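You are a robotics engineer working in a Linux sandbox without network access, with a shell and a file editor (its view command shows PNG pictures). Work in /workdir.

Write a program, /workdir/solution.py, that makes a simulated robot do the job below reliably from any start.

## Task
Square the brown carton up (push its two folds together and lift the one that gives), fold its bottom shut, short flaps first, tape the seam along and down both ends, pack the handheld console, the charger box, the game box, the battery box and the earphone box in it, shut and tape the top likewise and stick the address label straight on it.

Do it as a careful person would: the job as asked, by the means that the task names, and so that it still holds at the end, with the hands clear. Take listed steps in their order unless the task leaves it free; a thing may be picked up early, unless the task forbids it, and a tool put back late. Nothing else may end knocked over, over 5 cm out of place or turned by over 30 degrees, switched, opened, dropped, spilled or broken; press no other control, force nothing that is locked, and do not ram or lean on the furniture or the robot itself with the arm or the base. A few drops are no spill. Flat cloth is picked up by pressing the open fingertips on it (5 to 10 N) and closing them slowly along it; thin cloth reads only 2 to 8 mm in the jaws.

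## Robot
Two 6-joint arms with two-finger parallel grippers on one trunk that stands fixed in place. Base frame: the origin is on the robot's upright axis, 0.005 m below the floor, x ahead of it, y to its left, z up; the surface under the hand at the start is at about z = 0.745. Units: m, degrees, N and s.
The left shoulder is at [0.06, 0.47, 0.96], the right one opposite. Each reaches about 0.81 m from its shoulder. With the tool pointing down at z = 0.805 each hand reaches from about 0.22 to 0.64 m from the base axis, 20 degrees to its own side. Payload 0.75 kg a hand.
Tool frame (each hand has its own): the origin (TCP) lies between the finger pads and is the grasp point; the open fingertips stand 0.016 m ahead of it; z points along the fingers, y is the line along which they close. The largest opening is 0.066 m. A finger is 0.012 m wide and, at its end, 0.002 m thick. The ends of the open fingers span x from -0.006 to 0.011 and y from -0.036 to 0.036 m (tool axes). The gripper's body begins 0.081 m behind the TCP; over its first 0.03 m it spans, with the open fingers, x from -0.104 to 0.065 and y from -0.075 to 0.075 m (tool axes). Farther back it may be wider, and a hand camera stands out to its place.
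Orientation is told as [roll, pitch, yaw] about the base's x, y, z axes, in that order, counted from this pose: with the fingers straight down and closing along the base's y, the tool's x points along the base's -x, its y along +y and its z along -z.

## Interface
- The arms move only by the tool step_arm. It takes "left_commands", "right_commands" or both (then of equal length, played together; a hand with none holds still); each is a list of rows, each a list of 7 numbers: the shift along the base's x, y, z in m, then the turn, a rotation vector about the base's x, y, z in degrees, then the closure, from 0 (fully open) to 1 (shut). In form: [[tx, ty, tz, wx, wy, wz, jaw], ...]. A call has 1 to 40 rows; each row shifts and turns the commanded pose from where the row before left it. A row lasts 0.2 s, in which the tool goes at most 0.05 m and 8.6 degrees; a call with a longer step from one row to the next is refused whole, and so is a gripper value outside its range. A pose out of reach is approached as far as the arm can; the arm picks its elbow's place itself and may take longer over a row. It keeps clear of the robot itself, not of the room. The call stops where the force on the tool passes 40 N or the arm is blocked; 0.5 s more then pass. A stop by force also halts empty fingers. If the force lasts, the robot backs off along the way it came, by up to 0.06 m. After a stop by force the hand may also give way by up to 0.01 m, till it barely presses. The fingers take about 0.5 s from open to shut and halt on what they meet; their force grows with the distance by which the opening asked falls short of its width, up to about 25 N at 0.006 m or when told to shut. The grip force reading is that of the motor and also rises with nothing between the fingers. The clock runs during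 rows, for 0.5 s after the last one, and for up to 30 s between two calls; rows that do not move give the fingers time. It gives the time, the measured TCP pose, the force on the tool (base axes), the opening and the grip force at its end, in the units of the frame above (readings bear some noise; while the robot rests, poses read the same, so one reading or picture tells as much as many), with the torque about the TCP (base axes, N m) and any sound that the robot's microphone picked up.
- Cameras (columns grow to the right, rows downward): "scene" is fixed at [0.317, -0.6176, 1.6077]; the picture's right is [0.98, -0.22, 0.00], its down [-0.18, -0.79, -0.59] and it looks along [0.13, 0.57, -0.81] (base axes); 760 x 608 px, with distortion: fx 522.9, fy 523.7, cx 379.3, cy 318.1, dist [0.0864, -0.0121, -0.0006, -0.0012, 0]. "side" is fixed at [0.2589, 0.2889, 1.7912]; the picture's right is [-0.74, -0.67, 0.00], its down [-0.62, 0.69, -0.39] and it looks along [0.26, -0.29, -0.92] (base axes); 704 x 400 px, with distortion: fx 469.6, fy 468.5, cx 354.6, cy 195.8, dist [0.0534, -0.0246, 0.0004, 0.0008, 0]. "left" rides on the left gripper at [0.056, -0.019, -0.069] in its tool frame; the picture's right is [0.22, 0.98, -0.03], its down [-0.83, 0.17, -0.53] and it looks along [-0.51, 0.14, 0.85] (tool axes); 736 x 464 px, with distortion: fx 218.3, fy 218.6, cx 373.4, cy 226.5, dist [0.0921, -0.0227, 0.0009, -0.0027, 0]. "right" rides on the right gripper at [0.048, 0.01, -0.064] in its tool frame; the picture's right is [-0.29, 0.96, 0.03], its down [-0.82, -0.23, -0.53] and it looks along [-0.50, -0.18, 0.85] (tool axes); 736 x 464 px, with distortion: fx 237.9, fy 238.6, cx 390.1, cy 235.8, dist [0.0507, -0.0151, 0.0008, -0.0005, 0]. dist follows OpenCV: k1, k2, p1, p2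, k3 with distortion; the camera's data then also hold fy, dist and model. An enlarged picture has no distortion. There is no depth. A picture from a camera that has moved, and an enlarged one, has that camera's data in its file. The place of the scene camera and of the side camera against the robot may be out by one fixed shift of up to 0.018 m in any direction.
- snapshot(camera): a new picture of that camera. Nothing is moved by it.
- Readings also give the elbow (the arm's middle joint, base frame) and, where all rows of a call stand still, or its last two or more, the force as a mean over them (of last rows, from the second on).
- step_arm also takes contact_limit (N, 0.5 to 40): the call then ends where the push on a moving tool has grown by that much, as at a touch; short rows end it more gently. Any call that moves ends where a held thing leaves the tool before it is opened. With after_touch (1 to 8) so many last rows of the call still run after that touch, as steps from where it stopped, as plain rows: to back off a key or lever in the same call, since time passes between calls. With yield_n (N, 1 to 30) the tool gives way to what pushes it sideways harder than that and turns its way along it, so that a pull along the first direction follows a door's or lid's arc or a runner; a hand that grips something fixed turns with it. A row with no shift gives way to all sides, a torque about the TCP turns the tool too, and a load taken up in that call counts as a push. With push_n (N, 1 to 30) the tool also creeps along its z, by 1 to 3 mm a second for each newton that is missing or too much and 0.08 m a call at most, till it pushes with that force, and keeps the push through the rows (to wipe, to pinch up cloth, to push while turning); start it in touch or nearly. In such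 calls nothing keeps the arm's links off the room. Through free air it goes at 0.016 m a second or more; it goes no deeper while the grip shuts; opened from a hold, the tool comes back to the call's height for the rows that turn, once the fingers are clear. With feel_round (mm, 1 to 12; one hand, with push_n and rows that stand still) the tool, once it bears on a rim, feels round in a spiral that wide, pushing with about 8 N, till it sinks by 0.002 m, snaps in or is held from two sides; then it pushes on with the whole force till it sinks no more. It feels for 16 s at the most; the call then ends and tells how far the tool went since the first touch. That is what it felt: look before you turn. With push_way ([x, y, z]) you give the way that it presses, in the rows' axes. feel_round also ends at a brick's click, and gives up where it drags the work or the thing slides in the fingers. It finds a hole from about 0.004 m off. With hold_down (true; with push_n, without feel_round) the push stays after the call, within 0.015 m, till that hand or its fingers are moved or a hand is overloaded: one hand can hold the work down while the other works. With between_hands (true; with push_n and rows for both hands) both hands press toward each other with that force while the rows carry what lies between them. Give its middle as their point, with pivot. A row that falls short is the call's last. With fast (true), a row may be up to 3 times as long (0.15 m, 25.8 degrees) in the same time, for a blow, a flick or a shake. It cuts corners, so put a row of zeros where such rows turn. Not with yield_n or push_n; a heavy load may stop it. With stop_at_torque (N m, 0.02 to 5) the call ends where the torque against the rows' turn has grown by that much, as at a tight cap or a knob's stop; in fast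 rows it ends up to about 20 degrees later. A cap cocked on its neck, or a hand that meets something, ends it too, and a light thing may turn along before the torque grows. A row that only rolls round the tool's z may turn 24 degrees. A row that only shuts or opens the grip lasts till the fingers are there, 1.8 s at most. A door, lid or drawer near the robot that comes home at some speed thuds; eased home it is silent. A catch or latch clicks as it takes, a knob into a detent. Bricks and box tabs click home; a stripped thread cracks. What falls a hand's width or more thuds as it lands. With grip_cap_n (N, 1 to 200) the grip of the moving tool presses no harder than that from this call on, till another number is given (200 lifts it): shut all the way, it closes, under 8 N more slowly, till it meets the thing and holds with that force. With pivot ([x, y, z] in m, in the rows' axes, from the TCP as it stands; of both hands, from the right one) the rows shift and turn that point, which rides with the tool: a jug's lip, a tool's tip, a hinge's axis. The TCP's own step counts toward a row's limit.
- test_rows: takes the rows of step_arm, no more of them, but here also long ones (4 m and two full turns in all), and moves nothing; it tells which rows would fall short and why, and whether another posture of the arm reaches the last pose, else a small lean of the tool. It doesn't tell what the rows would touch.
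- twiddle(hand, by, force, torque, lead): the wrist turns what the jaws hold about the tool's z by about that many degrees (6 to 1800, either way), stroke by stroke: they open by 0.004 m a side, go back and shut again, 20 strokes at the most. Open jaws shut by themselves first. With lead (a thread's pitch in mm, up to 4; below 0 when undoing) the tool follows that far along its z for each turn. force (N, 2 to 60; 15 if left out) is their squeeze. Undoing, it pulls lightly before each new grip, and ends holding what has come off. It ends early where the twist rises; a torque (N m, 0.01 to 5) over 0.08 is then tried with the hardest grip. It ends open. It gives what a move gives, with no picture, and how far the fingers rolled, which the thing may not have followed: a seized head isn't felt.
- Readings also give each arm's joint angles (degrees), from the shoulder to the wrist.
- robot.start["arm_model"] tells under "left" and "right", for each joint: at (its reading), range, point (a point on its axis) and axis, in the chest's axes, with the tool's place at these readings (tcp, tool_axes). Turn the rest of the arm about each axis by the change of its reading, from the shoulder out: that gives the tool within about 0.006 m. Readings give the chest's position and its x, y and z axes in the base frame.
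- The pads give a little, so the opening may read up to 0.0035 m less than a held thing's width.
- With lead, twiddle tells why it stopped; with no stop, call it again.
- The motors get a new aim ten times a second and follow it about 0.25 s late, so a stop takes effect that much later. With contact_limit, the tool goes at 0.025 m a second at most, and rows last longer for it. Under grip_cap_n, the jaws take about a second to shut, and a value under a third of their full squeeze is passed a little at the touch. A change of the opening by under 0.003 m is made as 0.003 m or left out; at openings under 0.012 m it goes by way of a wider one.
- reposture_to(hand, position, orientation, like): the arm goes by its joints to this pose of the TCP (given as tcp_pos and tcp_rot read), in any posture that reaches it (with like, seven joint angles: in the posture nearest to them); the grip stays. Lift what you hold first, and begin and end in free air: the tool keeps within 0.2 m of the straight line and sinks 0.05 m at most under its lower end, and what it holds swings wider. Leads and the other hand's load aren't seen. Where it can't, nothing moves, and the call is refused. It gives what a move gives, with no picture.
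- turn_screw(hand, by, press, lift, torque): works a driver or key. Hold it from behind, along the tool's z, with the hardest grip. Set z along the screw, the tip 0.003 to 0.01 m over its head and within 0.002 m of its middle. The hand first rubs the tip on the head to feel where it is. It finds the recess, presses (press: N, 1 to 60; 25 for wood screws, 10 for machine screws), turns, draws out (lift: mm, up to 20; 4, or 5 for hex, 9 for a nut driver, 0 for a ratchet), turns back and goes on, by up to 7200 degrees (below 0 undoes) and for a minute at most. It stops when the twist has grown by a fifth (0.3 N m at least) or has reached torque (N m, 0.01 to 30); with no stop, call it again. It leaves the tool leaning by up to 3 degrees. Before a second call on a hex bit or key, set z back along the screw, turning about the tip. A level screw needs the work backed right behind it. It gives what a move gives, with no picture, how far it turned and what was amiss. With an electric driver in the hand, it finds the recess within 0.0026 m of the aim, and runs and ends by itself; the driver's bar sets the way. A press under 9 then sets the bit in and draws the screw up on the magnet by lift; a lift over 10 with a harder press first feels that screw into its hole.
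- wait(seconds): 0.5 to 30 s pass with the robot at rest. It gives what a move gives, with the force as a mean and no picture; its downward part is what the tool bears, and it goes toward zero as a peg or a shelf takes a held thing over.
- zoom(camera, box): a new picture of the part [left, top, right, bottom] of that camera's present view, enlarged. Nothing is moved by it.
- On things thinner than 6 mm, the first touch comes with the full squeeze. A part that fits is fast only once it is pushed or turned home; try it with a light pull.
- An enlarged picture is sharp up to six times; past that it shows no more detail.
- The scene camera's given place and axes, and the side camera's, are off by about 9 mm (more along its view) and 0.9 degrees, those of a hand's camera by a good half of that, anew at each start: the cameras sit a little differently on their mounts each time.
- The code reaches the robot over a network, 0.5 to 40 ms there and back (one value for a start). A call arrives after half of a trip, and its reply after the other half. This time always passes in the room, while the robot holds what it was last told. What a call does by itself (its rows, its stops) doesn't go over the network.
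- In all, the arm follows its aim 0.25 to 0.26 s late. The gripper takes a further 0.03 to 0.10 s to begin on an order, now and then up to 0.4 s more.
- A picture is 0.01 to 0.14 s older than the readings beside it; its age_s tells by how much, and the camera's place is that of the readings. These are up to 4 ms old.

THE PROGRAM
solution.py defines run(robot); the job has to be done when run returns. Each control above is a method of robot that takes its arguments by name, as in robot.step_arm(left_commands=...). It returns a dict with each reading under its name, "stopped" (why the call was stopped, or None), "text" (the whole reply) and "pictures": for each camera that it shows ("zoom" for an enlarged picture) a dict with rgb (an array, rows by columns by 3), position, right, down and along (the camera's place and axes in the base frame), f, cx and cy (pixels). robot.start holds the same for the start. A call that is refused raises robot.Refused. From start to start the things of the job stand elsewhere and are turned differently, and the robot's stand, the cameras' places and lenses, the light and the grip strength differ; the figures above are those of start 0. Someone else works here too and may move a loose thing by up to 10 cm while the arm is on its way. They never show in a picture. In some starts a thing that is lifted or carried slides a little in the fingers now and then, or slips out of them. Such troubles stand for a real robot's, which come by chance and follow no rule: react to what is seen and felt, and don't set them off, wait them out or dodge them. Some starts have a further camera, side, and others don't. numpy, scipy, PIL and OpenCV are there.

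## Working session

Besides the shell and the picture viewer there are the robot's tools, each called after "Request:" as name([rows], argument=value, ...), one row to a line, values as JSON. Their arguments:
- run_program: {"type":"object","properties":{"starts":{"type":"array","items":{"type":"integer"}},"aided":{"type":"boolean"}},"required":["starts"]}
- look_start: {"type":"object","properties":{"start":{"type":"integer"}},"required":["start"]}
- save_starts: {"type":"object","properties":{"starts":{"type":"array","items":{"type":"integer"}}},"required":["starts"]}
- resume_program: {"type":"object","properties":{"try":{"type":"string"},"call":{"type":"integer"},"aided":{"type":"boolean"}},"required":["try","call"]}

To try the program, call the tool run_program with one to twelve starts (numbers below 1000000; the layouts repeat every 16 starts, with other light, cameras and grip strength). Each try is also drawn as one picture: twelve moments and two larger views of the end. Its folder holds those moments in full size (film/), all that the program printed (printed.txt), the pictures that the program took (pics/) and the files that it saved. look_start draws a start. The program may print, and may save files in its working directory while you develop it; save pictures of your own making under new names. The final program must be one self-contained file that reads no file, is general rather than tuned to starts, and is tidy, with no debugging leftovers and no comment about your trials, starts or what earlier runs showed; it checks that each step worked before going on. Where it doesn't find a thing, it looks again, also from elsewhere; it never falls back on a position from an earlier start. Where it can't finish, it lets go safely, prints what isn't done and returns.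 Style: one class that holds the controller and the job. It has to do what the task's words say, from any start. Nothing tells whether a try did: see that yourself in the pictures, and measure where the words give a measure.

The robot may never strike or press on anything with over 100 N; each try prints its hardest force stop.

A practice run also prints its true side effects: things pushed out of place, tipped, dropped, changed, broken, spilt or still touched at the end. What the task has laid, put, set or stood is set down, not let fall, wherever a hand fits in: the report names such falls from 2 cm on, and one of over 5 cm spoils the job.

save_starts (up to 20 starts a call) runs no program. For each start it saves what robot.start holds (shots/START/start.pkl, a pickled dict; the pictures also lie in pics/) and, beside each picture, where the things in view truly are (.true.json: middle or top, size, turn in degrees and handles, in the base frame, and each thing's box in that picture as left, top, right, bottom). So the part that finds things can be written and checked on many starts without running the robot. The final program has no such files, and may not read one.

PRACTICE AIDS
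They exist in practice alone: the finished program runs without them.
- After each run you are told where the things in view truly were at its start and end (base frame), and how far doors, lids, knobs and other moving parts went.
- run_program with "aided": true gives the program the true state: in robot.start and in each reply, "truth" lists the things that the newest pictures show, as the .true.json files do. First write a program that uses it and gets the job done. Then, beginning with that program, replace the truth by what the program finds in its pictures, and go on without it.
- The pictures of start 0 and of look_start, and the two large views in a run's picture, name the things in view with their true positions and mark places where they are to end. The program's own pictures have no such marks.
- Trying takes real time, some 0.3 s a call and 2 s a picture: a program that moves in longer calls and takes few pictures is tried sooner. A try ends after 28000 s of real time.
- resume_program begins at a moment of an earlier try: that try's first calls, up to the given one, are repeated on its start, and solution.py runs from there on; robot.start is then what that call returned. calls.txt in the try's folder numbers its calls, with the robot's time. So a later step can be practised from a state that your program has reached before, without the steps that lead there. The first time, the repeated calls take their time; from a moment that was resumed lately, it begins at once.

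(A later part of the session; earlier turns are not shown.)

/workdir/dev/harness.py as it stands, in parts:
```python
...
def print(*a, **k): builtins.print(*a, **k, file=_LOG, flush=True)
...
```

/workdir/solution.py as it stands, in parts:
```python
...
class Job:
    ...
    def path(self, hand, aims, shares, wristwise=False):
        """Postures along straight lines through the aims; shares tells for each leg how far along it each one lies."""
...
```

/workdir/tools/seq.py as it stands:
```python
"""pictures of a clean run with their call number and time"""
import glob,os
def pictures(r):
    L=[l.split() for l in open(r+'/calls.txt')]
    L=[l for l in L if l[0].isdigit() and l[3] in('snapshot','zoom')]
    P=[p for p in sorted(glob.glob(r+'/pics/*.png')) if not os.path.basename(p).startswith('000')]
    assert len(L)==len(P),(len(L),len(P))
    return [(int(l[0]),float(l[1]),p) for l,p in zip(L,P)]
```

```bash
cd /workdir; cmp solution.py tmp/solution_120.py && echo same; rm -rf tmp/src_120; cp -r src tmp/src_120; sed -n '385,490p' runs/120_start320012/calls.txt | awk '{printf "%s:%s%s ", $1, $2, substr($4,1,2)}'; echo; python3 - <<'E'
import sys; sys.path.insert(0,'/workdir/tools')
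from seq import *
P=pictures(f'/workdir/runs/120_start320012')
print(' '.join(f"{c}/{t:.0f}:{os.path.basename(p)[:5]}" for c,t,p in P if 630<t))
E
sed -n '/    def aslant/,/    def at_gun/p' src/d_job.py
```

```text
same
385:640.2st 386:640.9st 387:641.6st 388:642.4st 389:643.1st 390:643.9st 391:644.6st 392:645.3st 393:646.1st 394:647.4st 395:649.0st 396:650.5st 397:652.0st 398:653.4st 399:655.7st 400:655.8sn 401:655.8sn 402:655.9zo 403:655.9zo 404:658.8st 405:658.8sn 406:661.0st 407:661.0sn 408:662.8st 409:662.8sn 410:662.8zo 411:662.9zo 412:669.2st 413:673.7st 414:678.0st 415:684.0st 416:688.1st 417:696.7wa 418:698.6st 419:701.4st 420:701.4sn 421:701.4sn 422:701.5zo 423:701.5zo 424:706.2st 425:713.5st 426:715.3st 427:720.9st 428:720.9sn 429:720.9sn 430:721.0zo 431:721.0zo 432:724.7st 433:729.1st 434:730.4st 435:732.0st 436:733.5st 437:734.8st 438:736.4st 439:738.1st 440:740.5st 441:740.5sn 442:740.5sn 443:740.6zo 444:740.6zo 445:744.3st 446:747.4st 447:748.7st 448:750.3st 449:751.8st 450:753.2st 451:754.7st 452:756.3st 453:758.8st 454:758.8sn 455:758.9sn 456:758.9zo 457:759.0zo 458:762.9st 459:765.6st 460:766.9st 461:768.5st 462:770.0st 463:771.4st 464:772.9st 465:774.5st 466:777.0st 467:777.0sn 468:777.1sn 469:777.1zo 470:777.1zo 471:780.8st 472:783.4st 473:784.7st 474:786.3st 475:787.8st 476:789.1st 477:790.7st 478:792.2st 479:794.8st 480:794.8sn 481:794.9sn 482:794.9zo 483:794.9zo 484:796.8st 485:798.1st 
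400/656:443_l 401/656:444_r 402/656:445_z 403/656:446_z 405/659:448_l 407/661:450_l 409/663:452_l 410/663:453_z 411/663:454_z 420/701:464_l 421/701:465_r 422/702:466_z 423/702:467_z 428/721:473_l 429/721:474_r 430/721:475_z 431/721:476_z 441/740:486_l 442/740:487_r 443/741:488_z 444/741:489_z 454/759:500_l 455/759:501_r 456/759:502_z 457/759:503_z 467/777:513_l 468/777:514_r 469/777:515_z 470/777:516_z 480/795:527_l 481/795:528_r 482/795:529_z 483/795:530_z
    def aslant(self):
        """The spot for taping: clear of the gun's board and of the robot's bench, and so near that the right shoulder can lift the gun at both ends."""
        for y in np.arange(0.414, 0.5, 0.003):
            reach = np.array([np.sqrt(max(0.3 ** 2, 0.535 ** 2 - y ** 2)), y])
            spot = np.r_[SHOULDER["right"][:2] + reach, heading(reach) - 90]
            if outside(self.boards[0], BOARD, outline(spot, (LONG, SHORT))).min() > 0.02:
                break
        return spot

    def fold_long_flaps(self):
        """Folds both long flaps at once and holds them down till their creases have set."""
        middle, e, across = self.on_table(self.carton, self.rim + 0.002)

        def spread(angle, off=0.0):
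            return [Aim(middle + along * e - (SHORT / 2 + off) * way + FLAP * lean(Z, way, angle) - 0.022 * lean(Z, way, max(angle, 17 - tilt) + 13),
                        facing(way, tilt), 0) for way, along, tilt in ((-across, -0.062, 58), (across, -0.015, 27))]

        first = min(self.carton[6:]) - 5
        self.fly(*[[aim._replace(place=aim.place + 0.035 * Z), aim] for aim in spread(first, 0.02)])
        self.together([spread(angle) for angle in np.linspace(first, 90, 16)] + [[Aim(push=-10 * Z)] * 2], speed=0.06)
        self.call("wait", seconds=8)
        self.together([[Aim(push=0)] * 2] + [spread(angle) for angle in (70, 45, 20)])
        self.carton[6:] = 45

    # ------------------------------------------------------------------ tape

    def at_gun(self, tilt, height=0.0, back=0.0, jaw=None, leaning=0):
```

View /workdir/runs/120_start320012/film.png

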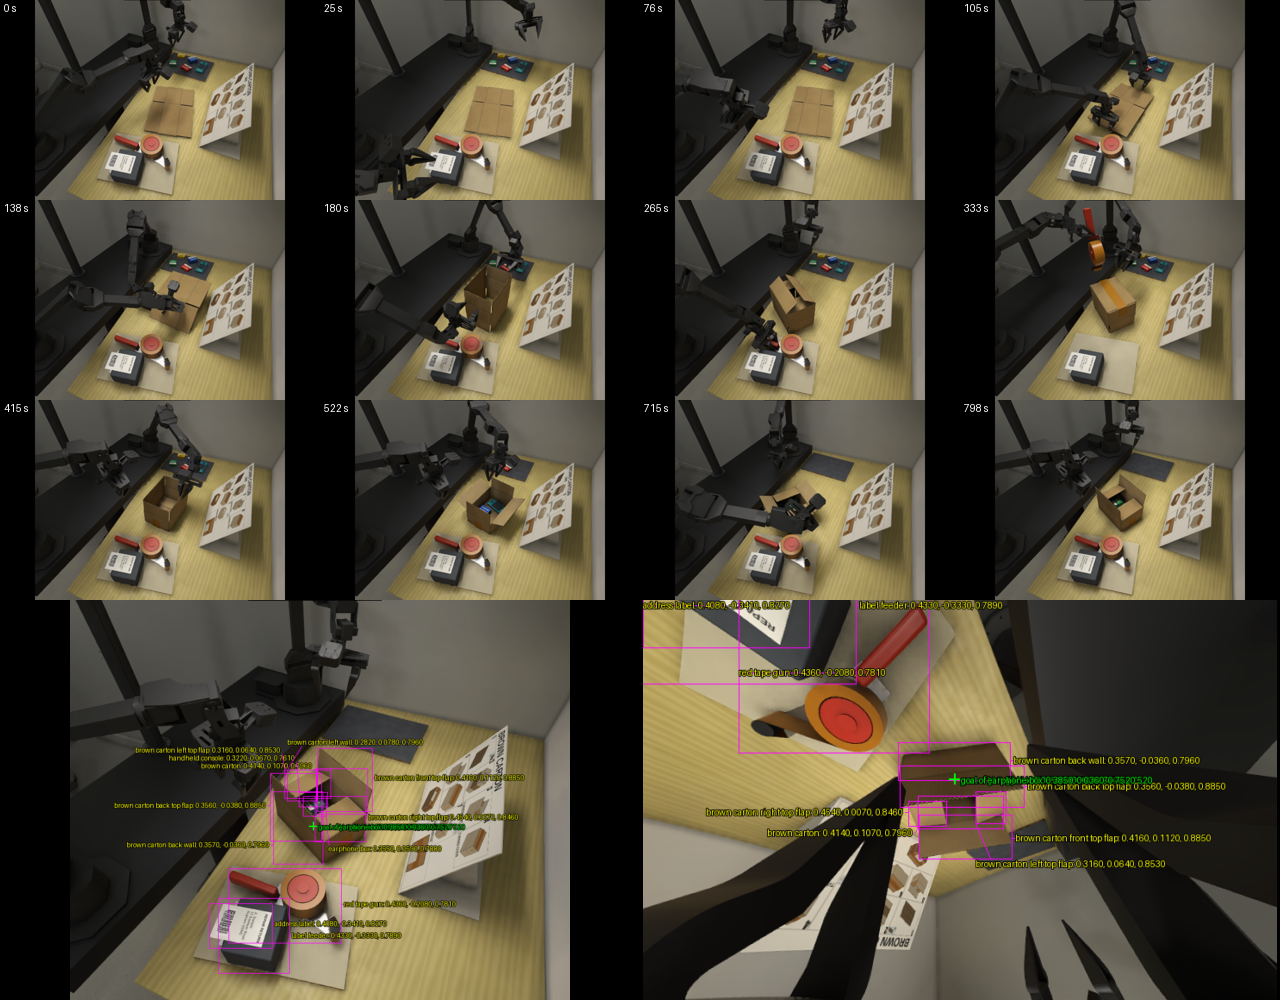

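```bash
cd /workdir && ls runs | tail -20 && cmp solution.py tmp/solution_120.py && wc -l solution.py src/*.py && grep -n "def " src/d_job.py
```

```text
117_start5022
118_start5021
119_start6001
119_start6002
119_start6010
119_start6011
119_start6013
119_start6014
120_start160000
120_start160003
120_start160006
120_start160010
120_start160013
120_start160014
120_start320004
120_start320005
120_start320007
120_start320010
120_start320011
120_start320012
  1488 solution.py
   210 src/a2_sight.py
   252 src/a_head.py
   257 src/b_core.py
   171 src/c_see.py
   594 src/d_job.py
  2972 total
4:    def achieve(self, step, see, done, failure, tries=4):
17:    def pressing(self, hand, place, force=0, toward=0):
22:    def on_table(self, spot, height=0.0):
26:    def roomiest(self):
28:        def room(spot):
43:    def make_room(self):
45:        def pressing(spot, height, force):
59:    def open_sleeve(self):
61:        def beside(apart, height, force=0, lift=0.0):
81:    def at_folds(self, spot, angle, force=0, apart=0.0):
89:    def raise_sleeve(self):
100:    def centre_sleeve(self):
102:        def slide():
106:        def there():
111:    def square_sleeve(self):
117:        def at_wall(angle, off=0.0):
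130:    def stand_up(self):
136:        def carried(angle, lift):
152:    def fold_short_flaps(self):
158:        def spread(angle):
163:        def pointed(angle, radius=0.055):
177:    def clamp(self, spot, height, apart=0.0, force=0):
181:        def against(way, tilt, roll):
188:    def slide_to(self, spot):
197:    def bring_to(self, spot, slack=1.0):
198:        def there():
203:    def aslant(self):
212:    def fold_long_flaps(self):
216:        def spread(angle, off=0.0):
229:    def at_gun(self, tilt, height=0.0, back=0.0, jaw=None, leaning=0):
235:    def take_gun(self, tilt):
245:    def shift_gun(self, spot):
252:    def bring_gun_to(self, spot):
254:        def there():
260:    def see_gun_in_hand(self):
269:    def rolling(self, along, height, tilt, push=0 * Z):
280:    def upending(self, share, lift=0.0):
288:    def tape(self):
305:    def return_gun(self, tilt):
319:    def roll_tape(self):
347:    def leave_gun(self, tilt):
355:    def lay_down(self):
357:        def rolled(spot, roll, height, apart=0.0, force=0):
370:    def splay_long_flaps(self):
372:        def pulling(angle, radius=0.058):
384:    def grasp_height(self, name):
388:    def gap_to_others(self, name, points):
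391:    def gap_to_wall(self, points):
395:    def room_for(self, place, axes):
402:    def grasp_of(self, name, spot):
412:    def handy_spot(self, name):
430:    def drag(self, name, spot):
448:    def pick(self, name):
450:        def over(height, jaw=0.0):
467:    def stow(self, name):
475:        def over(along, height, tilt, share=1.0):
488:    def pack_next(self):
503:    def at_label(self, spot, height, pitch, back=0.0, jaw=None):
508:    def label_spot(self):
511:    def fetch_label(self):
524:    def see_label_at(self, height, droop):
534:    def stick_label(self):
536:        def see():
560:    def steps(self):
562:        def until(*arguments):
565:        def shutting(end):
585:    def run(self):
```

```bash
cd /workdir && sed -n 420,436p runs/120_start320012/calls.txt | cut -c1-400; cat runs/120_start320012/printed.txt | tail
```

```text
420 701.4 s snapshot
421 701.4 s snapshot
422 701.5 s zoom
423 701.5 s zoom
424 706.2 s step_arm
425 713.5 s step_arm
426 715.3 s step_arm
427 720.9 s step_arm
428 720.9 s snapshot
429 720.9 s snapshot
430 721.0 s zoom
431 721.0 s zoom
432 724.7 s step_arm
433 729.1 s step_arm
434 730.4 s step_arm
435 732.0 s step_arm
436 733.5 s step_arm
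Stopped because the arms were stopped: stopped in row 11 (right hand): the force on the tool passed its limit at 40 N (the readings are from after the stop); the commanded pose is now the measured one. Not done: fold the top's long flaps, tape the top, stick the label on, put the gun back.
```

```bash
cd /workdir && sed -n 1,42p src/d_job.py && sed -n 150,260p src/d_job.py && sed -n 556,594p src/d_job.py
```

```text
    # ------------------------------------------------------------------ squaring up

    def achieve(self, step, see, done, failure, tries=4):
        """Repeats a step till it is seen to have worked."""
        while not done():
            if not tries:
                raise RuntimeError(failure)
            tries -= 1
            try:
                step()
            except RuntimeError as mishap:
                failure = str(mishap)
                self.withdraw()
            see()

    def pressing(self, hand, place, force=0, toward=0):
        """The aim of nearly shut fingertips on a level surface; they lean out as far as the reach needs, and toward an obstacle."""
        reach = (place - SHOULDER[hand]) * [1, 1, 0] + toward
        return Aim(place, facing(unit(reach), np.interp(np.linalg.norm(reach), (0.47, 0.68, 0.74), (0, 38, 52))), 0.75, -force * Z)

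    def on_table(self, spot, height=0.0):
        """The place above a spot, with the level directions along its heading and to the left of that."""
        return np.array([spot[0], spot[1], self.table + height]), *level(spot[2])

    def roomiest(self):
        """The spot for the flat carton that leaves the fingers room beside the boards and the tape roll, and the right shoulder strength to lift."""
        def room(spot):
            middle, u, away = self.on_table(spot)
            fingers = np.array([middle + along * u + aside * away for along in (-0.125, 0.273) for aside in (-0.038, 0, 0.038)])
            card = outline(np.r_[(middle + 0.075 * u)[:2], spot[2]], (0.375, 0.25), 9)
            gaps = [outside(board, BOARD, points).min() + spare for board in self.boards for points, spare in ((fingers, 0), (card, 0.012))]
            arm = forward("right", inverse("right", middle + 0.26 * u, facing(-u, -8)))
            strain = (own_weight(arm) + jacobian(arm)[:, :3] @ (29 * u))[1]
            return min(0.024, np.linalg.norm(fingers - roll, axis=1).min() - 0.068, (15 - strain) / 100, 0.59 - np.linalg.norm(fingers[4] - SHOULDER["right"]), *gaps)

        middle, a, b = self.on_table(self.gun)
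        roll, best = middle + ROLL @ np.array([a, b, Z]), np.array([0.46, 0.11, -90])
        spots = best + np.mgrid[-0.08:0.03:0.02, -0.05:0.05:0.004, -20:21:4].reshape(3, -1).T
        merits = [room(spot) - np.sum(((spot - best) * [0.8, 0.8, 0.002]) ** 2) for spot in (self.sleeve[:3], *spots)]
        return self.sleeve[:3] if merits[0] > max(merits) - 0.005 else spots[np.argmax(merits[1:])]

    # ------------------------------------------------------------------ flaps

    def fold_short_flaps(self):
        """Folds both short flaps at once, then bends them far in so that they stay down."""
        if self.rim == LOW:
            self.bring_to(ABREAST, 2.2)
        middle, e, _ = self.on_table(self.carton, self.rim - 0.002)

        def spread(angle):
            inward = level(self.carton[2] + np.interp(angle, (8, 25), (self.carton[3], 0)))[0]
            return [Aim(middle - side * LONG / 2 * e + 0.058 * lean(Z, side * inward, angle) - 0.005 * lean(side * inward, -Z, angle),
                        facing(side * inward, np.interp(angle, (15, 50), (86, 60))), 0) for side in (1, -1)]

        def pointed(angle, radius=0.055):
            tilt = np.interp(angle, (90, 150), (25, 12))
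            return [Aim(middle - LONG / 2 * way + radius * lean(Z, way, angle) - 0.002 * lean(way, -Z, angle) + 0.02 * np.cross(Z, e),
                        turn(15 * e) @ tool(lean(-Z, way, tilt), -e), 1) for way in (e, -e)]

        self.fly(*[[aim._replace(place=aim.place + 0.05 * Z), aim] for aim in spread(-30)])
        self.together([spread(angle) for angle in range(-15, 40, 10)], speed=0.025)
        self.together([spread(angle) for angle in (*range(45, 100, 10), 95, 95, 70, 45, 20)], speed=0.06)
        self.fly(*pointed(0, 0.085))
        self.together([pointed(angle) for angle in range(20, 151, 10)], speed=0.06)
        self.call("wait", seconds=8)
        self.together([pointed(angle) for angle in range(135, 0, -20)])
        self.carton[3:6] = 0, 84, 84

    def clamp(self, spot, height, apart=0.0, force=0):
        """The aims of the shut hands against the carton's end walls; they lean clear of upright short flaps, and the right one rolls back as far as its reach needs."""
        middle, e, _ = self.on_table(spot, height)

        def against(way, tilt, roll):
            return Aim(middle - (LONG / 2 + 0.004 + apart) * way, turn(roll * e) @ tool(lean(-Z, way, tilt), -e), 1, force * way)

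        rolls = np.arange(12, 61, 4)
        bends = [inverse("right", *against(-e, 44, roll)[:2])[2] for roll in rolls]
        return against(e, 24 if self.carton[4] > 45 else 44, -10), against(-e, 44, np.interp(58, bends, rolls))

    def slide_to(self, spot):
        """Slides and turns the carton between both hands."""
        start, height = self.carton[:3], min(self.rim - 0.023, 0.135)
        self.fly(*map(list, zip(self.clamp(start, height + 0.13, 0.025), self.clamp(start, height, 0.018))))
        self.together([self.clamp(start, height), *[self.clamp(at, height, 0, 10) for at in np.linspace(start, spot, 8)],
                       self.clamp(spot, height), self.clamp(spot, height, 0.02)], speed=0.06, spin=25)
        self.carton[:3] = spot
        self.fly(*self.clamp(spot, height + 0.13, 0.025))

    def bring_to(self, spot, slack=1.0):
        def there():
            return np.all(np.abs(self.carton[:3] - spot) / slack < (0.011, 0.011, 3.5))

        self.achieve(partial(self.slide_to, spot), self.see_carton, there, "the carton does not slide into place")

    def aslant(self):
        """The spot for taping: clear of the gun's board and of the robot's bench, and so near that the right shoulder can lift the gun at both ends."""
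        for y in np.arange(0.414, 0.5, 0.003):
            reach = np.array([np.sqrt(max(0.3 ** 2, 0.535 ** 2 - y ** 2)), y])
            spot = np.r_[SHOULDER["right"][:2] + reach, heading(reach) - 90]
            if outside(self.boards[0], BOARD, outline(spot, (LONG, SHORT))).min() > 0.02:
                break
        return spot

    def fold_long_flaps(self):
        """Folds both long flaps at once and holds them down till their creases have set."""
        middle, e, across = self.on_table(self.carton, self.rim + 0.002)

        def spread(angle, off=0.0):
            return [Aim(middle + along * e - (SHORT / 2 + off) * way + FLAP * lean(Z, way, angle) - 0.022 * lean(Z, way, max(angle, 17 - tilt) + 13),
                        facing(way, tilt), 0) for way, along, tilt in ((-across, -0.062, 58), (across, -0.015, 27))]

        first = min(self.carton[6:]) - 5
        self.fly(*[[aim._replace(place=aim.place + 0.035 * Z), aim] for aim in spread(first, 0.02)])
        self.together([spread(angle) for angle in np.linspace(first, 90, 16)] + [[Aim(push=-10 * Z)] * 2], speed=0.06)
        self.call("wait", seconds=8)
        self.together([[Aim(push=0)] * 2] + [spread(angle) for angle in (70, 45, 20)])
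        self.carton[6:] = 45

    # ------------------------------------------------------------------ tape

    def at_gun(self, tilt, height=0.0, back=0.0, jaw=None, leaning=0):
        """The aim at which the right hand, tilted toward the roller, has the handle of the lying gun; it may lean away from the label feeder."""
        middle, a, b = self.on_table(self.gun, 0.037 + height)
        axes = turn(-leaning * a) @ tool(lean(-Z, a, tilt), -b)
        return Aim(middle + GRIP @ np.array([a, b, Z]) - leaning / 4000 * b - back * lean(-Z, a, tilt), axes, jaw)

    def take_gun(self, tilt):
        self.fly(right=[self.at_gun(tilt, 0.1, 0.07, 0.45, 9), self.at_gun(tilt, 0.02, 0.07, 0.45, 9)])
        self.see_gun(glance=True)
        self.fly(right=self.at_gun(tilt, 0, 0.07, 0.45, 9), speed=0.1)
        self.move(right=[self.at_gun(tilt, 0, 0, 0.45, 9), self.at_gun(tilt, 0, 0, 0.58, 8), self.at_gun(tilt)], speed=0.06, spin=12)
        self.clasp("right", "the tape gun", 0.0217, 0.003)
        hand, (middle, a, b) = self.pose("right"), self.on_table(self.gun, 0.037)
        self.held = (middle - hand.place) @ hand.axes, hand.axes.T @ np.column_stack([a, b, Z])
        self.load["right"] = GUN_WEIGHT / 2

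    def shift_gun(self, spot):
        self.take_gun(5)
        self.move(right=self.at_gun(5, 0.008))
        self.gun[:3] = spot
        self.move(right=self.at_gun(5, 0.008), speed=0.04, spin=12)
        self.leave_gun(5)

    def bring_gun_to(self, spot):
        """Sees that the gun lies at a spot, or a little ahead of it."""
        def there():
            return np.all(np.abs(self.gun[:3] - spot - (0.012, 0, -3)) < (0.021, 0.02, 8))

        self.see_gun()
        self.achieve(partial(self.shift_gun, spot), self.see_gun, there, "the tape gun is out of place")

    def see_gun_in_hand(self):
            raise RuntimeError("the label does not lie straight on the carton")

    # ------------------------------------------------------------------ the whole job

    def steps(self):
        """The names of the job's steps, each with what does it."""
        def until(*arguments):
            return partial(self.achieve, *arguments)

        def shutting(end):
            yield f"fold the {end}'s short flaps", until(self.fold_short_flaps, partial(self.see_carton, short=90), lambda: min(self.carton[4:6]) > 70, "a short flap stays up")
            yield f"turn the {end}'s seam toward the gun", lambda: self.bring_to(self.aslant())
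            yield f"fold the {end}'s long flaps", until(self.fold_long_flaps, partial(self.see_carton, long=110), lambda: min(self.carton[6:]) > 25, "a long flap stays up")
            yield f"tape the {end}", until(self.tape, self.see_tape, lambda: self.taped[self.rim], "the tape has gaps", 5)

        yield "survey the room", self.survey
        yield "find the things", self.find_things
        yield "open the carton", until(self.open_sleeve, self.see_sleeve, lambda: self.sleeve[3] > 20, "the carton stays flat")
        yield "square it up", until(self.square_sleeve, self.see_sleeve, lambda: self.sleeve[3] > 78, "the walls spring back")
        yield "stand it up", until(self.stand_up, self.see_rest, lambda: self.upright, "the carton does not stand")
        yield from shutting("bottom")
        yield "turn it over", until(lambda: self.lay_down() if self.upright else self.stand_up(), self.see_rest, lambda: self.upright and self.rim == LOW, "the carton does not turn", 6)
        yield "spread the top flaps", until(self.splay_long_flaps, partial(self.see_carton, long=70), lambda: max(self.carton[6:]) < -45, "a long flap stays up")
        yield "find the items", self.see_items
        yield "pack them", until(self.pack_next, self.see_packing, lambda: len(self.packed) == len(ITEMS), "an item does not go in", 18)
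        yield from shutting("top")
        yield "stick the label on", self.stick_label
        yield "put the gun back", lambda: self.bring_gun_to(self.gun_home)

    def run(self):
        names, steps = zip(*self.steps())
        for done, step in enumerate(steps):
            try:
                step()
            except (RuntimeError, self.robot.Refused) as failure:
                print(f"Stopped because {failure}. Not done: {', '.join(names[done:])}.")
                self.withdraw()
                return
        print("The carton is packed, taped and labelled.")
```

```bash
cd /workdir && cat src/b_core.py
```

```text
class Job:
    """The controller of both arms, their eyes, and the steps of the job."""

    def __init__(self, robot):
        self.robot = robot
        self.now = robot.start
        self.sounds = []
        self.first = {camera: (camera, picture, self.reading(camera) if camera in HANDS else None)
                      for camera, picture in robot.start["pictures"].items()}
        self.fixed = [camera for camera in self.first if camera not in HANDS]
        self.offset = {hand: np.zeros(6) for hand in HANDS}  # true minus read joint angles
        self.mount = {camera: np.zeros(6) for camera in (*HANDS, *self.fixed)}  # true minus given seat (mm, degrees)
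        self.jaw = {hand: 0.0 for hand in HANDS}
        self.load = {hand: 0.0 for hand in HANDS}
        self.squeeze = 200
        self.goal, self.command, self.push, self.way = {}, {}, {}, {}
        for hand in HANDS:
            self.take_over(hand)
        self.table, self.wall, self.boards = None, None, []
        self.items, self.packed, self.dragged = {}, {}, []
        self.carton, self.upright, self.rim, self.taped = None, False, TALL, {TALL: False, LOW: False}
        self.gun_home, self.held, self.label_miss = None, None, None
        # The middles of the parts of the table that are searched first.
        self.sleeve, self.gun, self.label = np.array([[0.45, 0.12, -92, 2], [0.45, -0.27, 0, 0.78], [0.38, -0.39, 0, 0.825]])

    # ------------------------------------------------------------------ arms

    def call(self, control, **arguments):
        reply = getattr(self.robot, control)(**arguments)
        if "left_tcp_pos" in reply:
            self.now = reply
        for line in reply["text"].splitlines():
            if line.startswith("heard:"):
                self.sounds += line[6:].replace(",", " ").split()
        return reply

    def reading(self, hand):
        """The hand's place and axes as the motors tell them."""
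        axes = Rotation.from_euler("xyz", self.now[hand + "_tcp_rot"], degrees=True).as_matrix() @ DOWN
        return self.now[hand + "_tcp_pos"] + TIP * axes[:, 2], axes

    def joints(self, hand):
        return inverse(hand, *self.reading(hand)) + self.offset[hand]

    def pose(self, hand):
        return forward(hand, self.joints(hand))

    def width(self, hand):
        return self.now[hand + "_width"]

    def force(self, hand):
        """The force on the hand, without its load and the joints' friction."""
        arm = self.pose(hand)
        friction = DRAG + [0, 0.085 * abs(own_weight(arm)[1]), 0, 0, 0, 0]
        phantom = np.linalg.lstsq(jacobian(arm), self.way[hand] * friction, rcond=None)[0][:3]
        return self.now[hand + "_wrist_force"] + phantom + self.load[hand] * Z

    def lead(self, hand, q):
        """The TCP command under which the arm stands at q, given its load, push and way of motion."""
        arm = forward(hand, q)
        torque, weight = jacobian(arm)[:, :3] @ (self.push[hand] + self.load[hand] * Z), own_weight(arm)
        stiction = STICTION + [0, 0.07 * abs(weight[1] - torque[1]), 0, 0, 0, 0]
        arm = forward(hand, q - self.offset[hand] - SAG * weight + stiction * self.way[hand] + GIVE * torque)
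        return arm.place - TIP * arm.axes[:, 2], arm.axes

    def take_over(self, hand):
        """Starts afresh from where the arm has come to rest under its weight."""
        self.goal[hand] = self.joints(hand)
        self.push[hand] = np.zeros(3)
        self.way[hand] = np.clip(SAG * own_weight(self.pose(hand)) / STICTION, -1, 1)
        self.command[hand] = self.lead(hand, self.goal[hand])

    def trim(self, hand, share=0.6):
        """Corrects the book-kept command by where the arm stands in free air."""
        (place, axes), (seen_place, seen_axes) = self.command[hand], self.lead(hand, self.joints(hand))
        self.command[hand] = place + share * (seen_place - place), turn(share * turn_of(seen_axes @ axes.T)) @ axes

    def play(self, paths):
        """Runs lists of (joint angles, jaw, push), one for each hand that moves, side by side."""
        for hand, path in paths.items():
            postures = np.array([self.goal[hand]] + [step[0] for step in path])
            if min(map(leeway, postures)) < min(0, leeway(postures[0]) - 1) or np.abs(np.diff(postures, axis=0)).max() > 40:
                raise RuntimeError(f"the {hand} hand cannot get to {forward(hand, postures[-1]).place.round(2)}")
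        rows = {hand: [] for hand in paths}
        for i in range(max(map(len, paths.values()))):
            steps = {}
            for hand, path in paths.items():
                q, self.jaw[hand], self.push[hand] = path[min(i, len(path) - 1)]
                self.way[hand] = np.clip(self.way[hand] + (q - self.goal[hand]) / 0.08, -1, 1)
                self.goal[hand] = q
                (old_place, old_axes), (place, axes) = self.command[hand], self.lead(hand, q)
                steps[hand], self.command[hand] = np.r_[place - old_place, turn_of(axes @ old_axes.T)], (place, axes)
            parts = 1 + int(max(max(np.linalg.norm(s[:3]) / 0.0499, np.linalg.norm(s[3:]) / 8.55) for s in steps.values()))
            for hand in paths:
                rows[hand] += [[*(steps[hand] / parts).tolist(), float(self.jaw[hand])]] * parts
        for i in range(0, max(map(len, rows.values())), 40):
            reply = self.call("step_arm", grip_cap_n=self.squeeze, **{hand + "_commands": rows[hand][i:i + 40] for hand in rows})
            stopped = reply["stopped"] or "".join(line for line in reply["text"].splitlines() if "out of reach" in line)
            if stopped:
                for hand in HANDS if "force" in stopped else paths:
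                    self.take_over(hand)
                raise RuntimeError(f"the arms were stopped: {stopped}")

    def path(self, hand, aims, shares, wristwise=False):
        """Postures along straight lines through the aims; shares tells for each leg how far along it each one lies."""
        q, jaw, push, path = self.goal[hand], self.jaw[hand], self.push[hand], []
        for aim, leg in zip(aims, shares):
            start = forward(hand, q)
            place, axes = (old if new is None else new for old, new in zip(start[:2], aim))
            end, end_push = inverse(hand, place, axes), push if aim.push is None else aim.push * np.ones(3)
            jaw, swing = jaw if aim.jaw is None else aim.jaw, turn_of(axes @ start.axes.T)
            for share in leg:
                at = start.place + share * (place - start.place)
                between = q + share * (end - q) if wristwise else inverse(hand, at, turn(share * swing) @ start.axes)
                for _ in range(5 * wristwise):
                    arm = forward(hand, between)
                    slope = jacobian(arm)[:3, :3]
                    between[:3] += np.degrees(np.linalg.solve(slope @ slope.T + 1e-4 * np.eye(3), slope @ (at - arm.place)))
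                    between[2] = max(between[2], min(q[2], end[2], 50))
                path.append((between, jaw, push + share * (end_push - push)))
            q, push = end, end_push
        return path

    def move(self, left=None, right=None, speed=0.1, spin=30, wristwise=False):
        """Takes the hands through their aims, leg by leg together, at so many m and degrees a second at most.

        Wristwise, the wrist's joints turn evenly; otherwise the tool does."""
        aims = {hand: aim if isinstance(aim, list) else [aim] for hand, aim in zip(HANDS, (left, right)) if aim is not None}
        seconds = np.zeros(max(map(len, aims.values())))
        for hand in aims:
            ends = [(self.goal[hand], None, self.push[hand])] + self.path(hand, aims[hand], [[1]] * len(seconds))
            for i, ((q, _, push), (end, _, end_push)) in enumerate(zip(ends, ends[1:])):
                a, b = forward(hand, q), forward(hand, end)
                swing = max(np.linalg.norm(turn_of(b.axes @ a.axes.T)), np.abs(end - q).max() * (1 if wristwise else 0.6))
                seconds[i] = max(seconds[i], np.linalg.norm(b.place - a.place) / speed, swing / spin, np.linalg.norm(end_push - push) / 20)
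        shares = [np.linspace(0, 1, 2 + int(time / 0.201))[1:] for time in seconds]
        self.play({hand: self.path(hand, aims[hand], shares, wristwise) for hand in aims})

    def fly(self, left=None, right=None, speed=0.2, spin=38):
        """A move through free air, which ends at rest and corrects the command by what is read there."""
        aims = {hand: (aim if isinstance(aim, list) else [aim]) + [Aim()] for hand, aim in zip(HANDS, (left, right)) if aim is not None}
        self.move(**aims, speed=speed, spin=spin, wristwise=True)
        for hand in aims:
            self.trim(hand)

    def together(self, pairs, **pace):
        """Takes both hands through a list of (left aim, right aim)."""
        self.move(*map(list, zip(*pairs)), **pace)

    def shifted(self, hand, by, jaw=None):
        """The aim that lies so far from the present one, without any push."""
        return Aim(forward(hand, self.goal[hand]).place + by, None, jaw, 0)

    def grip(self, hand, jaw, seconds=0.8):
        self.move(**{hand: [Aim(jaw=jaw)] * round(seconds / 0.2)})

    def clasp(self, hand, what, width, slack, squeeze=200):
        """Shuts the hand on a thing that should be about so wide."""
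        self.squeeze = squeeze
        self.grip(hand, 1, 1.2)
        if abs(self.width(hand) - width) > slack:
            raise RuntimeError(f"the {hand} hand has missed {what}")
        self.load[hand] = 1

    def release(self, hand):
        self.load[hand], self.squeeze = 0, 200
        self.grip(hand, max(0.0, 1 - (self.width(hand) + 0.011) / 0.066))

    def withdraw(self):
        """Sets down what each hand holds and lifts it clear of the work, as far as it can get."""
        for hand in HANDS:
            with suppress(RuntimeError):
                while self.load[hand] and self.width(hand) > 0.001 and self.force(hand)[2] < 6 and self.pose(hand).place[2] > self.table + 0.012:
                    self.move(**{hand: self.shifted(hand, -0.008 * Z)})
            with suppress(RuntimeError):
                self.release(hand)
            for _ in range(4):
                place, inward = self.pose(hand).place, np.interp(self.goal[hand][2], (35, 55), (0.045, 0.01))
                with suppress(RuntimeError):
                    if place[2] < 1:
                        self.fly(**{hand: Aim(place + 0.065 * Z + inward * unit(SHOULDER[hand] + 0.3 * X - place), push=0)}, speed=0.1)

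    # ------------------------------------------------------------------ cameras

    def shoot(self, camera, at=None, half=None):
        """A picture with the pose read beside it; a fixed camera's may be enlarged round a place."""
        if at is None:
            picture = self.call("snapshot", camera=camera)["pictures"][camera]
        else:
            whole = self.view(*self.first[camera])
            size = np.array(whole.rgb.shape[1::-1])
            reach = np.minimum(whole.focal[0] * half / np.linalg.norm(at - whole.place) * size / size[1], size / 2)
            middle = np.clip(project(whole, at), reach, size - reach)
            picture = self.call("zoom", camera=camera, box=[int(edge) for edge in (*(middle - reach), *(middle + reach))])["pictures"]["zoom"]
        return camera, picture, self.reading(camera) if camera in HANDS else None

    def view(self, camera, picture, reading):
        """The picture with the camera's true place and axes."""
        place = np.array(picture["position"])
        axes = Rotation.from_matrix(np.column_stack([picture["right"], picture["down"], picture["along"]])).as_matrix()
        shift, twist = self.mount[camera][:3] / 1000, turn(self.mount[camera][3:])
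        if reading is None:
            place, axes = place + shift, twist @ axes
        else:
            arm = forward(camera, inverse(camera, *reading) + self.offset[camera])
            place, axes = arm.place + arm.axes @ ((place - reading[0]) @ reading[1] + shift), arm.axes @ twist @ reading[1].T @ axes
        return View(camera, place, axes, (float(picture["f"]), float(picture.get("fy", picture["f"]))),
                    (float(picture["cx"]), float(picture["cy"])), [float(k) for k in picture.get("dist", [0] * 4)], picture["rgb"])

    def adjust(self, shots):
        """Finds the joints' offsets and the cameras' seats under which all pictures show the same room.

        Returns for each camera how many of its sightings agree."""
        views = [self.view(*shot) for shot in shots]
        seen_from, which, rough = sightings(views)
        places, axes = (np.array(column) for column in list(zip(*views))[1:3])
        rays = np.einsum("ni,nij->nj", unit(rough - places[seen_from]), axes[seen_from])
        noise = np.array([max(0.5 / view.focal[0], 0.0006) for view in views])[seen_from]
        guess = np.column_stack([np.bincount(which, column) for column in rough.T]) / np.bincount(which)[:, None]
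        points = guess.copy()
        unknowns = [(hand, self.offset[hand], i, spread) for hand in HANDS for i, spread in enumerate(PLAY)]
        unknowns += [(camera, seat, i, spread * (1 if camera in HANDS else 2)) for camera, seat in self.mount.items()
                     for i, spread in enumerate((5, 5, 5, 0.4, 0.4, 0.4))]
        prior = np.array([spread ** -2.0 for *_, spread in unknowns])
        for step in range(25):
            views = [self.view(*shot) for shot in shots]
            places, axes = (np.array(column) for column in list(zip(*views))[1:3])
            if step % 8 == 0:
                effect = np.zeros((len(views), 6, len(unknowns)))
                for k, (camera, values, i, _) in enumerate(unknowns):
                    values[i] += 0.01
                    for v in (v for v, view in enumerate(views) if view.camera == camera):
                        moved = self.view(*shots[v])
                        effect[v, :, k] = np.r_[moved.place - places[v], np.radians(turn_of(moved.axes @ axes[v].T))] / 0.01
                    values[i] -= 0.01
            seen = np.einsum("nij,nj->ni", axes[seen_from], rays)
            reach = points[which] - places[seen_from]
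            miss = unit(reach) - seen
            error, tolerance = np.linalg.norm(miss, axis=1) / noise, max(1.2, 40 * 0.75 ** step)
            weight = (1 / (1 + (error / tolerance) ** 2) / noise / tolerance)[:, None, None]
            by_point = weight * (np.eye(3) - seen[:, :, None] * seen[:, None]) / np.linalg.norm(reach, axis=1)[:, None, None]
            by_view = np.concatenate([-by_point, weight * np.cross(np.eye(3), seen[:, None])], 2)
            a = np.column_stack([(by_view @ effect[seen_from]).reshape(-1, len(unknowns)), (weight[:, 0] * miss).ravel()])
            b = sparse.bsr_matrix((by_point, which, np.arange(len(which) + 1)))
            firmness = np.tile(100.0 * np.eye(3), (len(points), 1, 1))
            np.add.at(firmness, which, by_point @ by_point)
            coupling = b.T @ a
            coupling[:, -1] += 100 * (points - guess).ravel()
            follow = np.linalg.solve(firmness, coupling.reshape(len(points), 3, -1)).reshape(coupling.shape)
            normal = a.T @ a - coupling.T @ follow
            now = np.array([values[i] for _, values, i, _ in unknowns])
            change = -np.linalg.solve(normal[:-1, :-1] + np.diag(prior), normal[:-1, -1] + prior * now)
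            points -= (follow @ np.r_[change, 1]).reshape(-1, 3)
            for (_, values, i, _), by in zip(unknowns, change):
                values[i] += by
        return {camera: int(sum(views[v].camera == camera for v in seen_from[error < 2])) for camera in self.mount}
```

```bash
cd /workdir && cat tools/res.sh tools/build.sh tools/final.sh; cat dev/harness.py | head -120; ls runs/120_start320012 runs/120_start320012/film
```

```text
#!/bin/bash
# res.sh RUN STAGE [LAST] : build for resuming; prints call number
cd /workdir; L=None; [ -n "$3" ] && L="'$3'"; tools/build.sh "s=Aided(robot,'$1/$2'); s.chunk=${CHUNK:-0}; ${PRE:-pass}; drive(s,chain(s),'$2',$L,[n for n,_ in chain(s)])"; grep "== $2 " runs/$1/log.txt
#!/bin/bash
# build.sh 'python lines for run(robot)'  -> solution.py with harness
cd /workdir; cat src/a_head.py src/a2_sight.py src/b_core.py src/c_see.py src/d_job.py dev/harness.py > solution.py; echo "def run(robot):" >> solution.py; echo "$1" | sed 's/^/    /' >> solution.py
#!/bin/bash
cd /workdir; cat src/a_head.py src/a2_sight.py src/b_core.py src/c_see.py src/d_job.py > solution.py; printf '\n\ndef run(robot):\n    Job(robot).run()\n' >> solution.py; python3 -m py_compile solution.py && wc -l solution.py


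# ======================= development harness (not part of the final program)
import sys, pickle, time, builtins, traceback, os
np.set_printoptions(precision=3, suppress=True, linewidth=220)
_LOG = open('log.txt', 'w')
def print(*a, **k): builtins.print(*a, **k, file=_LOG, flush=True)
def r(v, k=1, n=0): return np.round(np.asarray(v, float) * k, n).astype(int if n == 0 else float).tolist()
SHORTN = lambda n: n[13:].replace(' bottom flap', 'B').replace(' top flap', 'T').replace(' wall', 'W')

class Dev(Job):
    verbose = False
    def __init__(s, robot, resume=None):
        if resume:
            s.dragged = []; s.__dict__.update(pickle.load(open('/workdir/runs/%s.pkl' % resume, 'rb'))); s.robot = robot; s.now = robot.start; s.T = {}; s.__dict__.setdefault('gun_home', s.gun[:3].copy()); s.items, s.packed = ({n: (v if len(v) == 8 else np.r_[v[:5], 0, 0, np.r_[v, 0][5]]) for n, v in d.items()} for d in (s.items, s.packed))
        else:
            s.n = 0; s.T = {}; s.ever = {}; s.stage = 'start'; s.nl = 0; s.note(robot.start); Job.__init__(s, robot)
    def save(s, tag):
        pickle.dump({k: v for k, v in s.__dict__.items() if k not in ('robot', 'now', 'verbose', 'chunk', 'deep')}, open(tag + '.pkl', 'wb'))
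        print('== %s call %d t %.0f cpu %.0f' % (tag, s.n, s.now['time'], time.process_time()))
    def note(s, reply):
        for t in reply.get('truth') or []: s.T[t['name']] = s.ever[t['name']] = t
    def call(s, control, **kw):
        if control in ('step_arm',): s.T = {}
        k = len(s.sounds); reply = Job.call(s, control, **kw); s.n += 1; s.note(reply)
        extra = [l for l in reply['text'].split('\n') if not l.startswith(('time', 'left_', 'right_', 'chest', 'left joints', 'right joints', 'stops so', 'heard'))]
        if extra and control in ('step_arm', 'wait') and not DRY: reply.get('stopped') or print('  !!', s.n, extra)
        if set(s.sounds[k:]) - {'rip', 'snap'}: print('  heard', s.n, s.sounds[k:])
        if s.verbose and control == 'step_arm': s.show([h for h in HANDS if h + '_commands' in kw])
        return reply
    chunk = 0; deep = False
    def play(s, paths, *a, **k):
        if not s.chunk or DRY: return Job.play(s, paths, *a, **k)
        for i in range(0, max(map(len, paths.values())), s.chunk):
            Job.play(s, {h: p[i:i + s.chunk] or p[-1:] for h, p in paths.items()}, *a, **k)
    def show(s, hands=HANDS):
        o = []
        for h in hands:
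            a, g = s.pose(h), forward(h, s.goal[h])
            o += [h[0], r(a.place, 1e3), 'err', r(a.place - g.place, 1e3), 'F', r(s.force(h)), 'w%.1f/%d' % (1e3 * s.width(h), s.now[h + '_finger_force']), 'q3', r(s.goal[h][2])]
            if s.deep and h == 'right':
                c = s.command[h]; o += ['\n      q', r(s.joints(h)), 'cmd-q', r(inverse(h, c[0] + TIP * c[1][:, 2], c[1]) + s.offset[h] - s.joints(h), 1, 1), 'tau', r(jacobian(a) @ np.r_[s.now[h + '_wrist_force'], s.now[h + '_moment']], -1, 1), 'own', r(own_weight(a)[1:5], -1, 1)]
        print('  ', s.n, *o, s.state())
    def state(s):
        o = ' '.join(sorted('%s=%d' % (SHORTN(n), t['now']) for n, t in s.T.items() if 'now' in t and abs(t['now']) > .9))
        c = s.T.get('brown carton')
        return o + (' C%s %d/%d' % (r(c['centre'], 1e3), c['yaw'], c['tilt']) if c else '')
    def adjust(s, shots):
        c = Job.adjust(s, shots); print('adjust', *c.values())
        pickle.dump([(c, dict(p, rgb=cv2.imencode('.png', p['rgb'])[1]), g) for c, p, g in shots], open('shots.pkl', 'wb')); return c
    def look(s, at, half, *a, **k):
        if DRY: return []
        s.looking = True; views = Job.look(s, at, half, *a, **k); s.looking = False; s.keep(views, at=at, half=half); return views
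    looking = False
    def eye_view(s, hand):
        if DRY: return s.view(*s.first['scene'])
        v = Job.eye_view(s, hand)
        if not s.looking: s.keep([v])
        return v
    def keep(s, views, **k):
        s.nl += 1
        if DRY: return
        state = {n: getattr(s, n) for n in ('table', 'sleeve', 'carton', 'rim', 'gun', 'held', 'label', 'subject') if hasattr(s, n)}
        pickle.dump(dict(k, views=[tuple(v._replace(rgb=cv2.imencode('.png', v.rgb)[1])) for v in views], truth=dict(s.T), ever=dict(s.ever), q={h: s.joints(h) for h in HANDS},
                         width={h: s.width(h) for h in HANDS}, stage=s.stage, state=state), open('look_%03d_%s.pkl' % (s.nl, s.stage), 'wb'))
    def peek(s, at=None, half=.2, cameras=('scene',)):
        for c in cameras: s.shoot(c, *(() if c in HANDS else (s.on_table(s.carton, s.rim)[0] if at is None else at, half)))
    # ---- truth
    def true_sleeve(s):
        c = s.T.get('brown carton'); w = [180 - t['now'] if 'back' in n else t['now'] for n, t in s.T.items() if n.endswith(' wall')]
        if not w: return None
        if c: return np.array([*c['centre'][:2], c['yaw'], w[0]])
        for n, k in (('left', -.11), ('right', .11), ('back', 0)):
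            t = s.T.get('brown carton %s wall' % n)
            if t:
                yaw = wrap(heading(t['axis']), 180) - 90; u = level(yaw)[0]
                return np.array([*(t['centre'] - u * (k + (.15 if n == 'back' else .075) * np.cos(np.radians(w[0]))))[:2], yaw, w[0]])
    def true_carton(s):
        part = 'bottom' if s.rim > .14 else 'top'; F = {n: s.T.get('brown carton %s %s flap' % (n, part)) for n in ('left', 'right', 'back', 'front')}
        out = s.carton.copy(); g = s.on_table(out)[0]; ys = {0: [], 90: []}; cs = []
        for n, t in F.items():
            if t: k = 90 * (n in ('left', 'right')); ys[k].append(out[2] + wrap(heading(t['axis']) - k - out[2], 180))
        if not (ys[0] or ys[90]): return None
        out[2] = np.mean(ys[0] or ys[90]); out[3] = np.mean(ys[90] or ys[0]) - out[2]; e, l = level(out[2])[0], level(out[2] + out[3])[1]
        for n, t in F.items():
            if t:
                short = n in ('left', 'right'); w = e if short else l; sg = np.sign((t['pivot'] - g) @ w)
                cs.append(t['pivot'] - sg * w * (LONG if short else SHORT) / 2); out[(4 + (sg > 0)) if short else (6 + (sg < 0))] = t['now']
        out[:2] = np.mean(cs, 0)[:2]; return out

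_fit = fit; SCORES = []
def fit(views, shape, guess, spread):
    if DRY: return np.array(guess, float), 1
    o = _fit(views, shape, guess, spread); SCORES.append(round(float(o[1]), 2)); return o
_tc = tape_contrast; CONTRAST = []
def tape_contrast(*a):
    CONTRAST.append(_tc(*a)); return CONTRAST[-1]
def scores():
    o = SCORES[:]; SCORES.clear(); return o

class Aided(Dev):
    """truth is used for the log only (and for dry runs)"""
    def survey(s):
        if not DRY: Job.survey(s)
    def spot(s, n, dy=0):
        t = s.T.get(n) or DRY and s.ever.get(n); return np.array([*t['centre'][:2], t['yaw'] + dy, t['centre'][2]]) if t else None
    def tell(s, what, got, true, k):
        print('  %s %s' % (what, r(got, k)), '' if true is None else 'err %s' % r(got - true, k), scores(), '#%d' % s.nl)
    def find(s, what, *a, **k):
        s.subject = what; return Job.find(s, what, *a, **k)
    def find_things(s):
        if DRY:
            s.label = s.spot('address label', 90); a, b = level(s.label[2]); s.gun = s.label + np.r_[.059 * a + .118 * b, 0]
            if s.true_sleeve() is not None: s.sleeve = s.true_sleeve()
        Job.find_things(s)
        if DRY: s.wall = np.array([.6, .64 + .006 * s.label[2], s.label[2], 0]); s.boards = [s.label + np.r_[.065 * a + .058 * b, 0] - [0, 0, 90, 0]] + [s.spot(n) for n in s.ever if n == 'black job board']
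        t = s.ever.get('address label'); print('  wall', r(s.wall, K4), 'boards', r(s.boards, K4), 'table', r(s.table, 1e3, 1), t and r(t['centre'][2] - .083, 1e3, 1))
    def roomiest(s):
        o = Job.roomiest(s); print('  room', r(o, K4[:3])); return o
    def withdraw(s):
runs/120_start320012:
calls.txt
film
film.png
pics
printed.txt
solution.py

runs/120_start320012/film:
00_0s.png
01_25s.png
02_76s.png
03_105s.png
04_138s.png
05_180s.png
06_265s.png
07_333s.png
08_415s.png
09_522s.png
10_715s.png
11_798s.png
```

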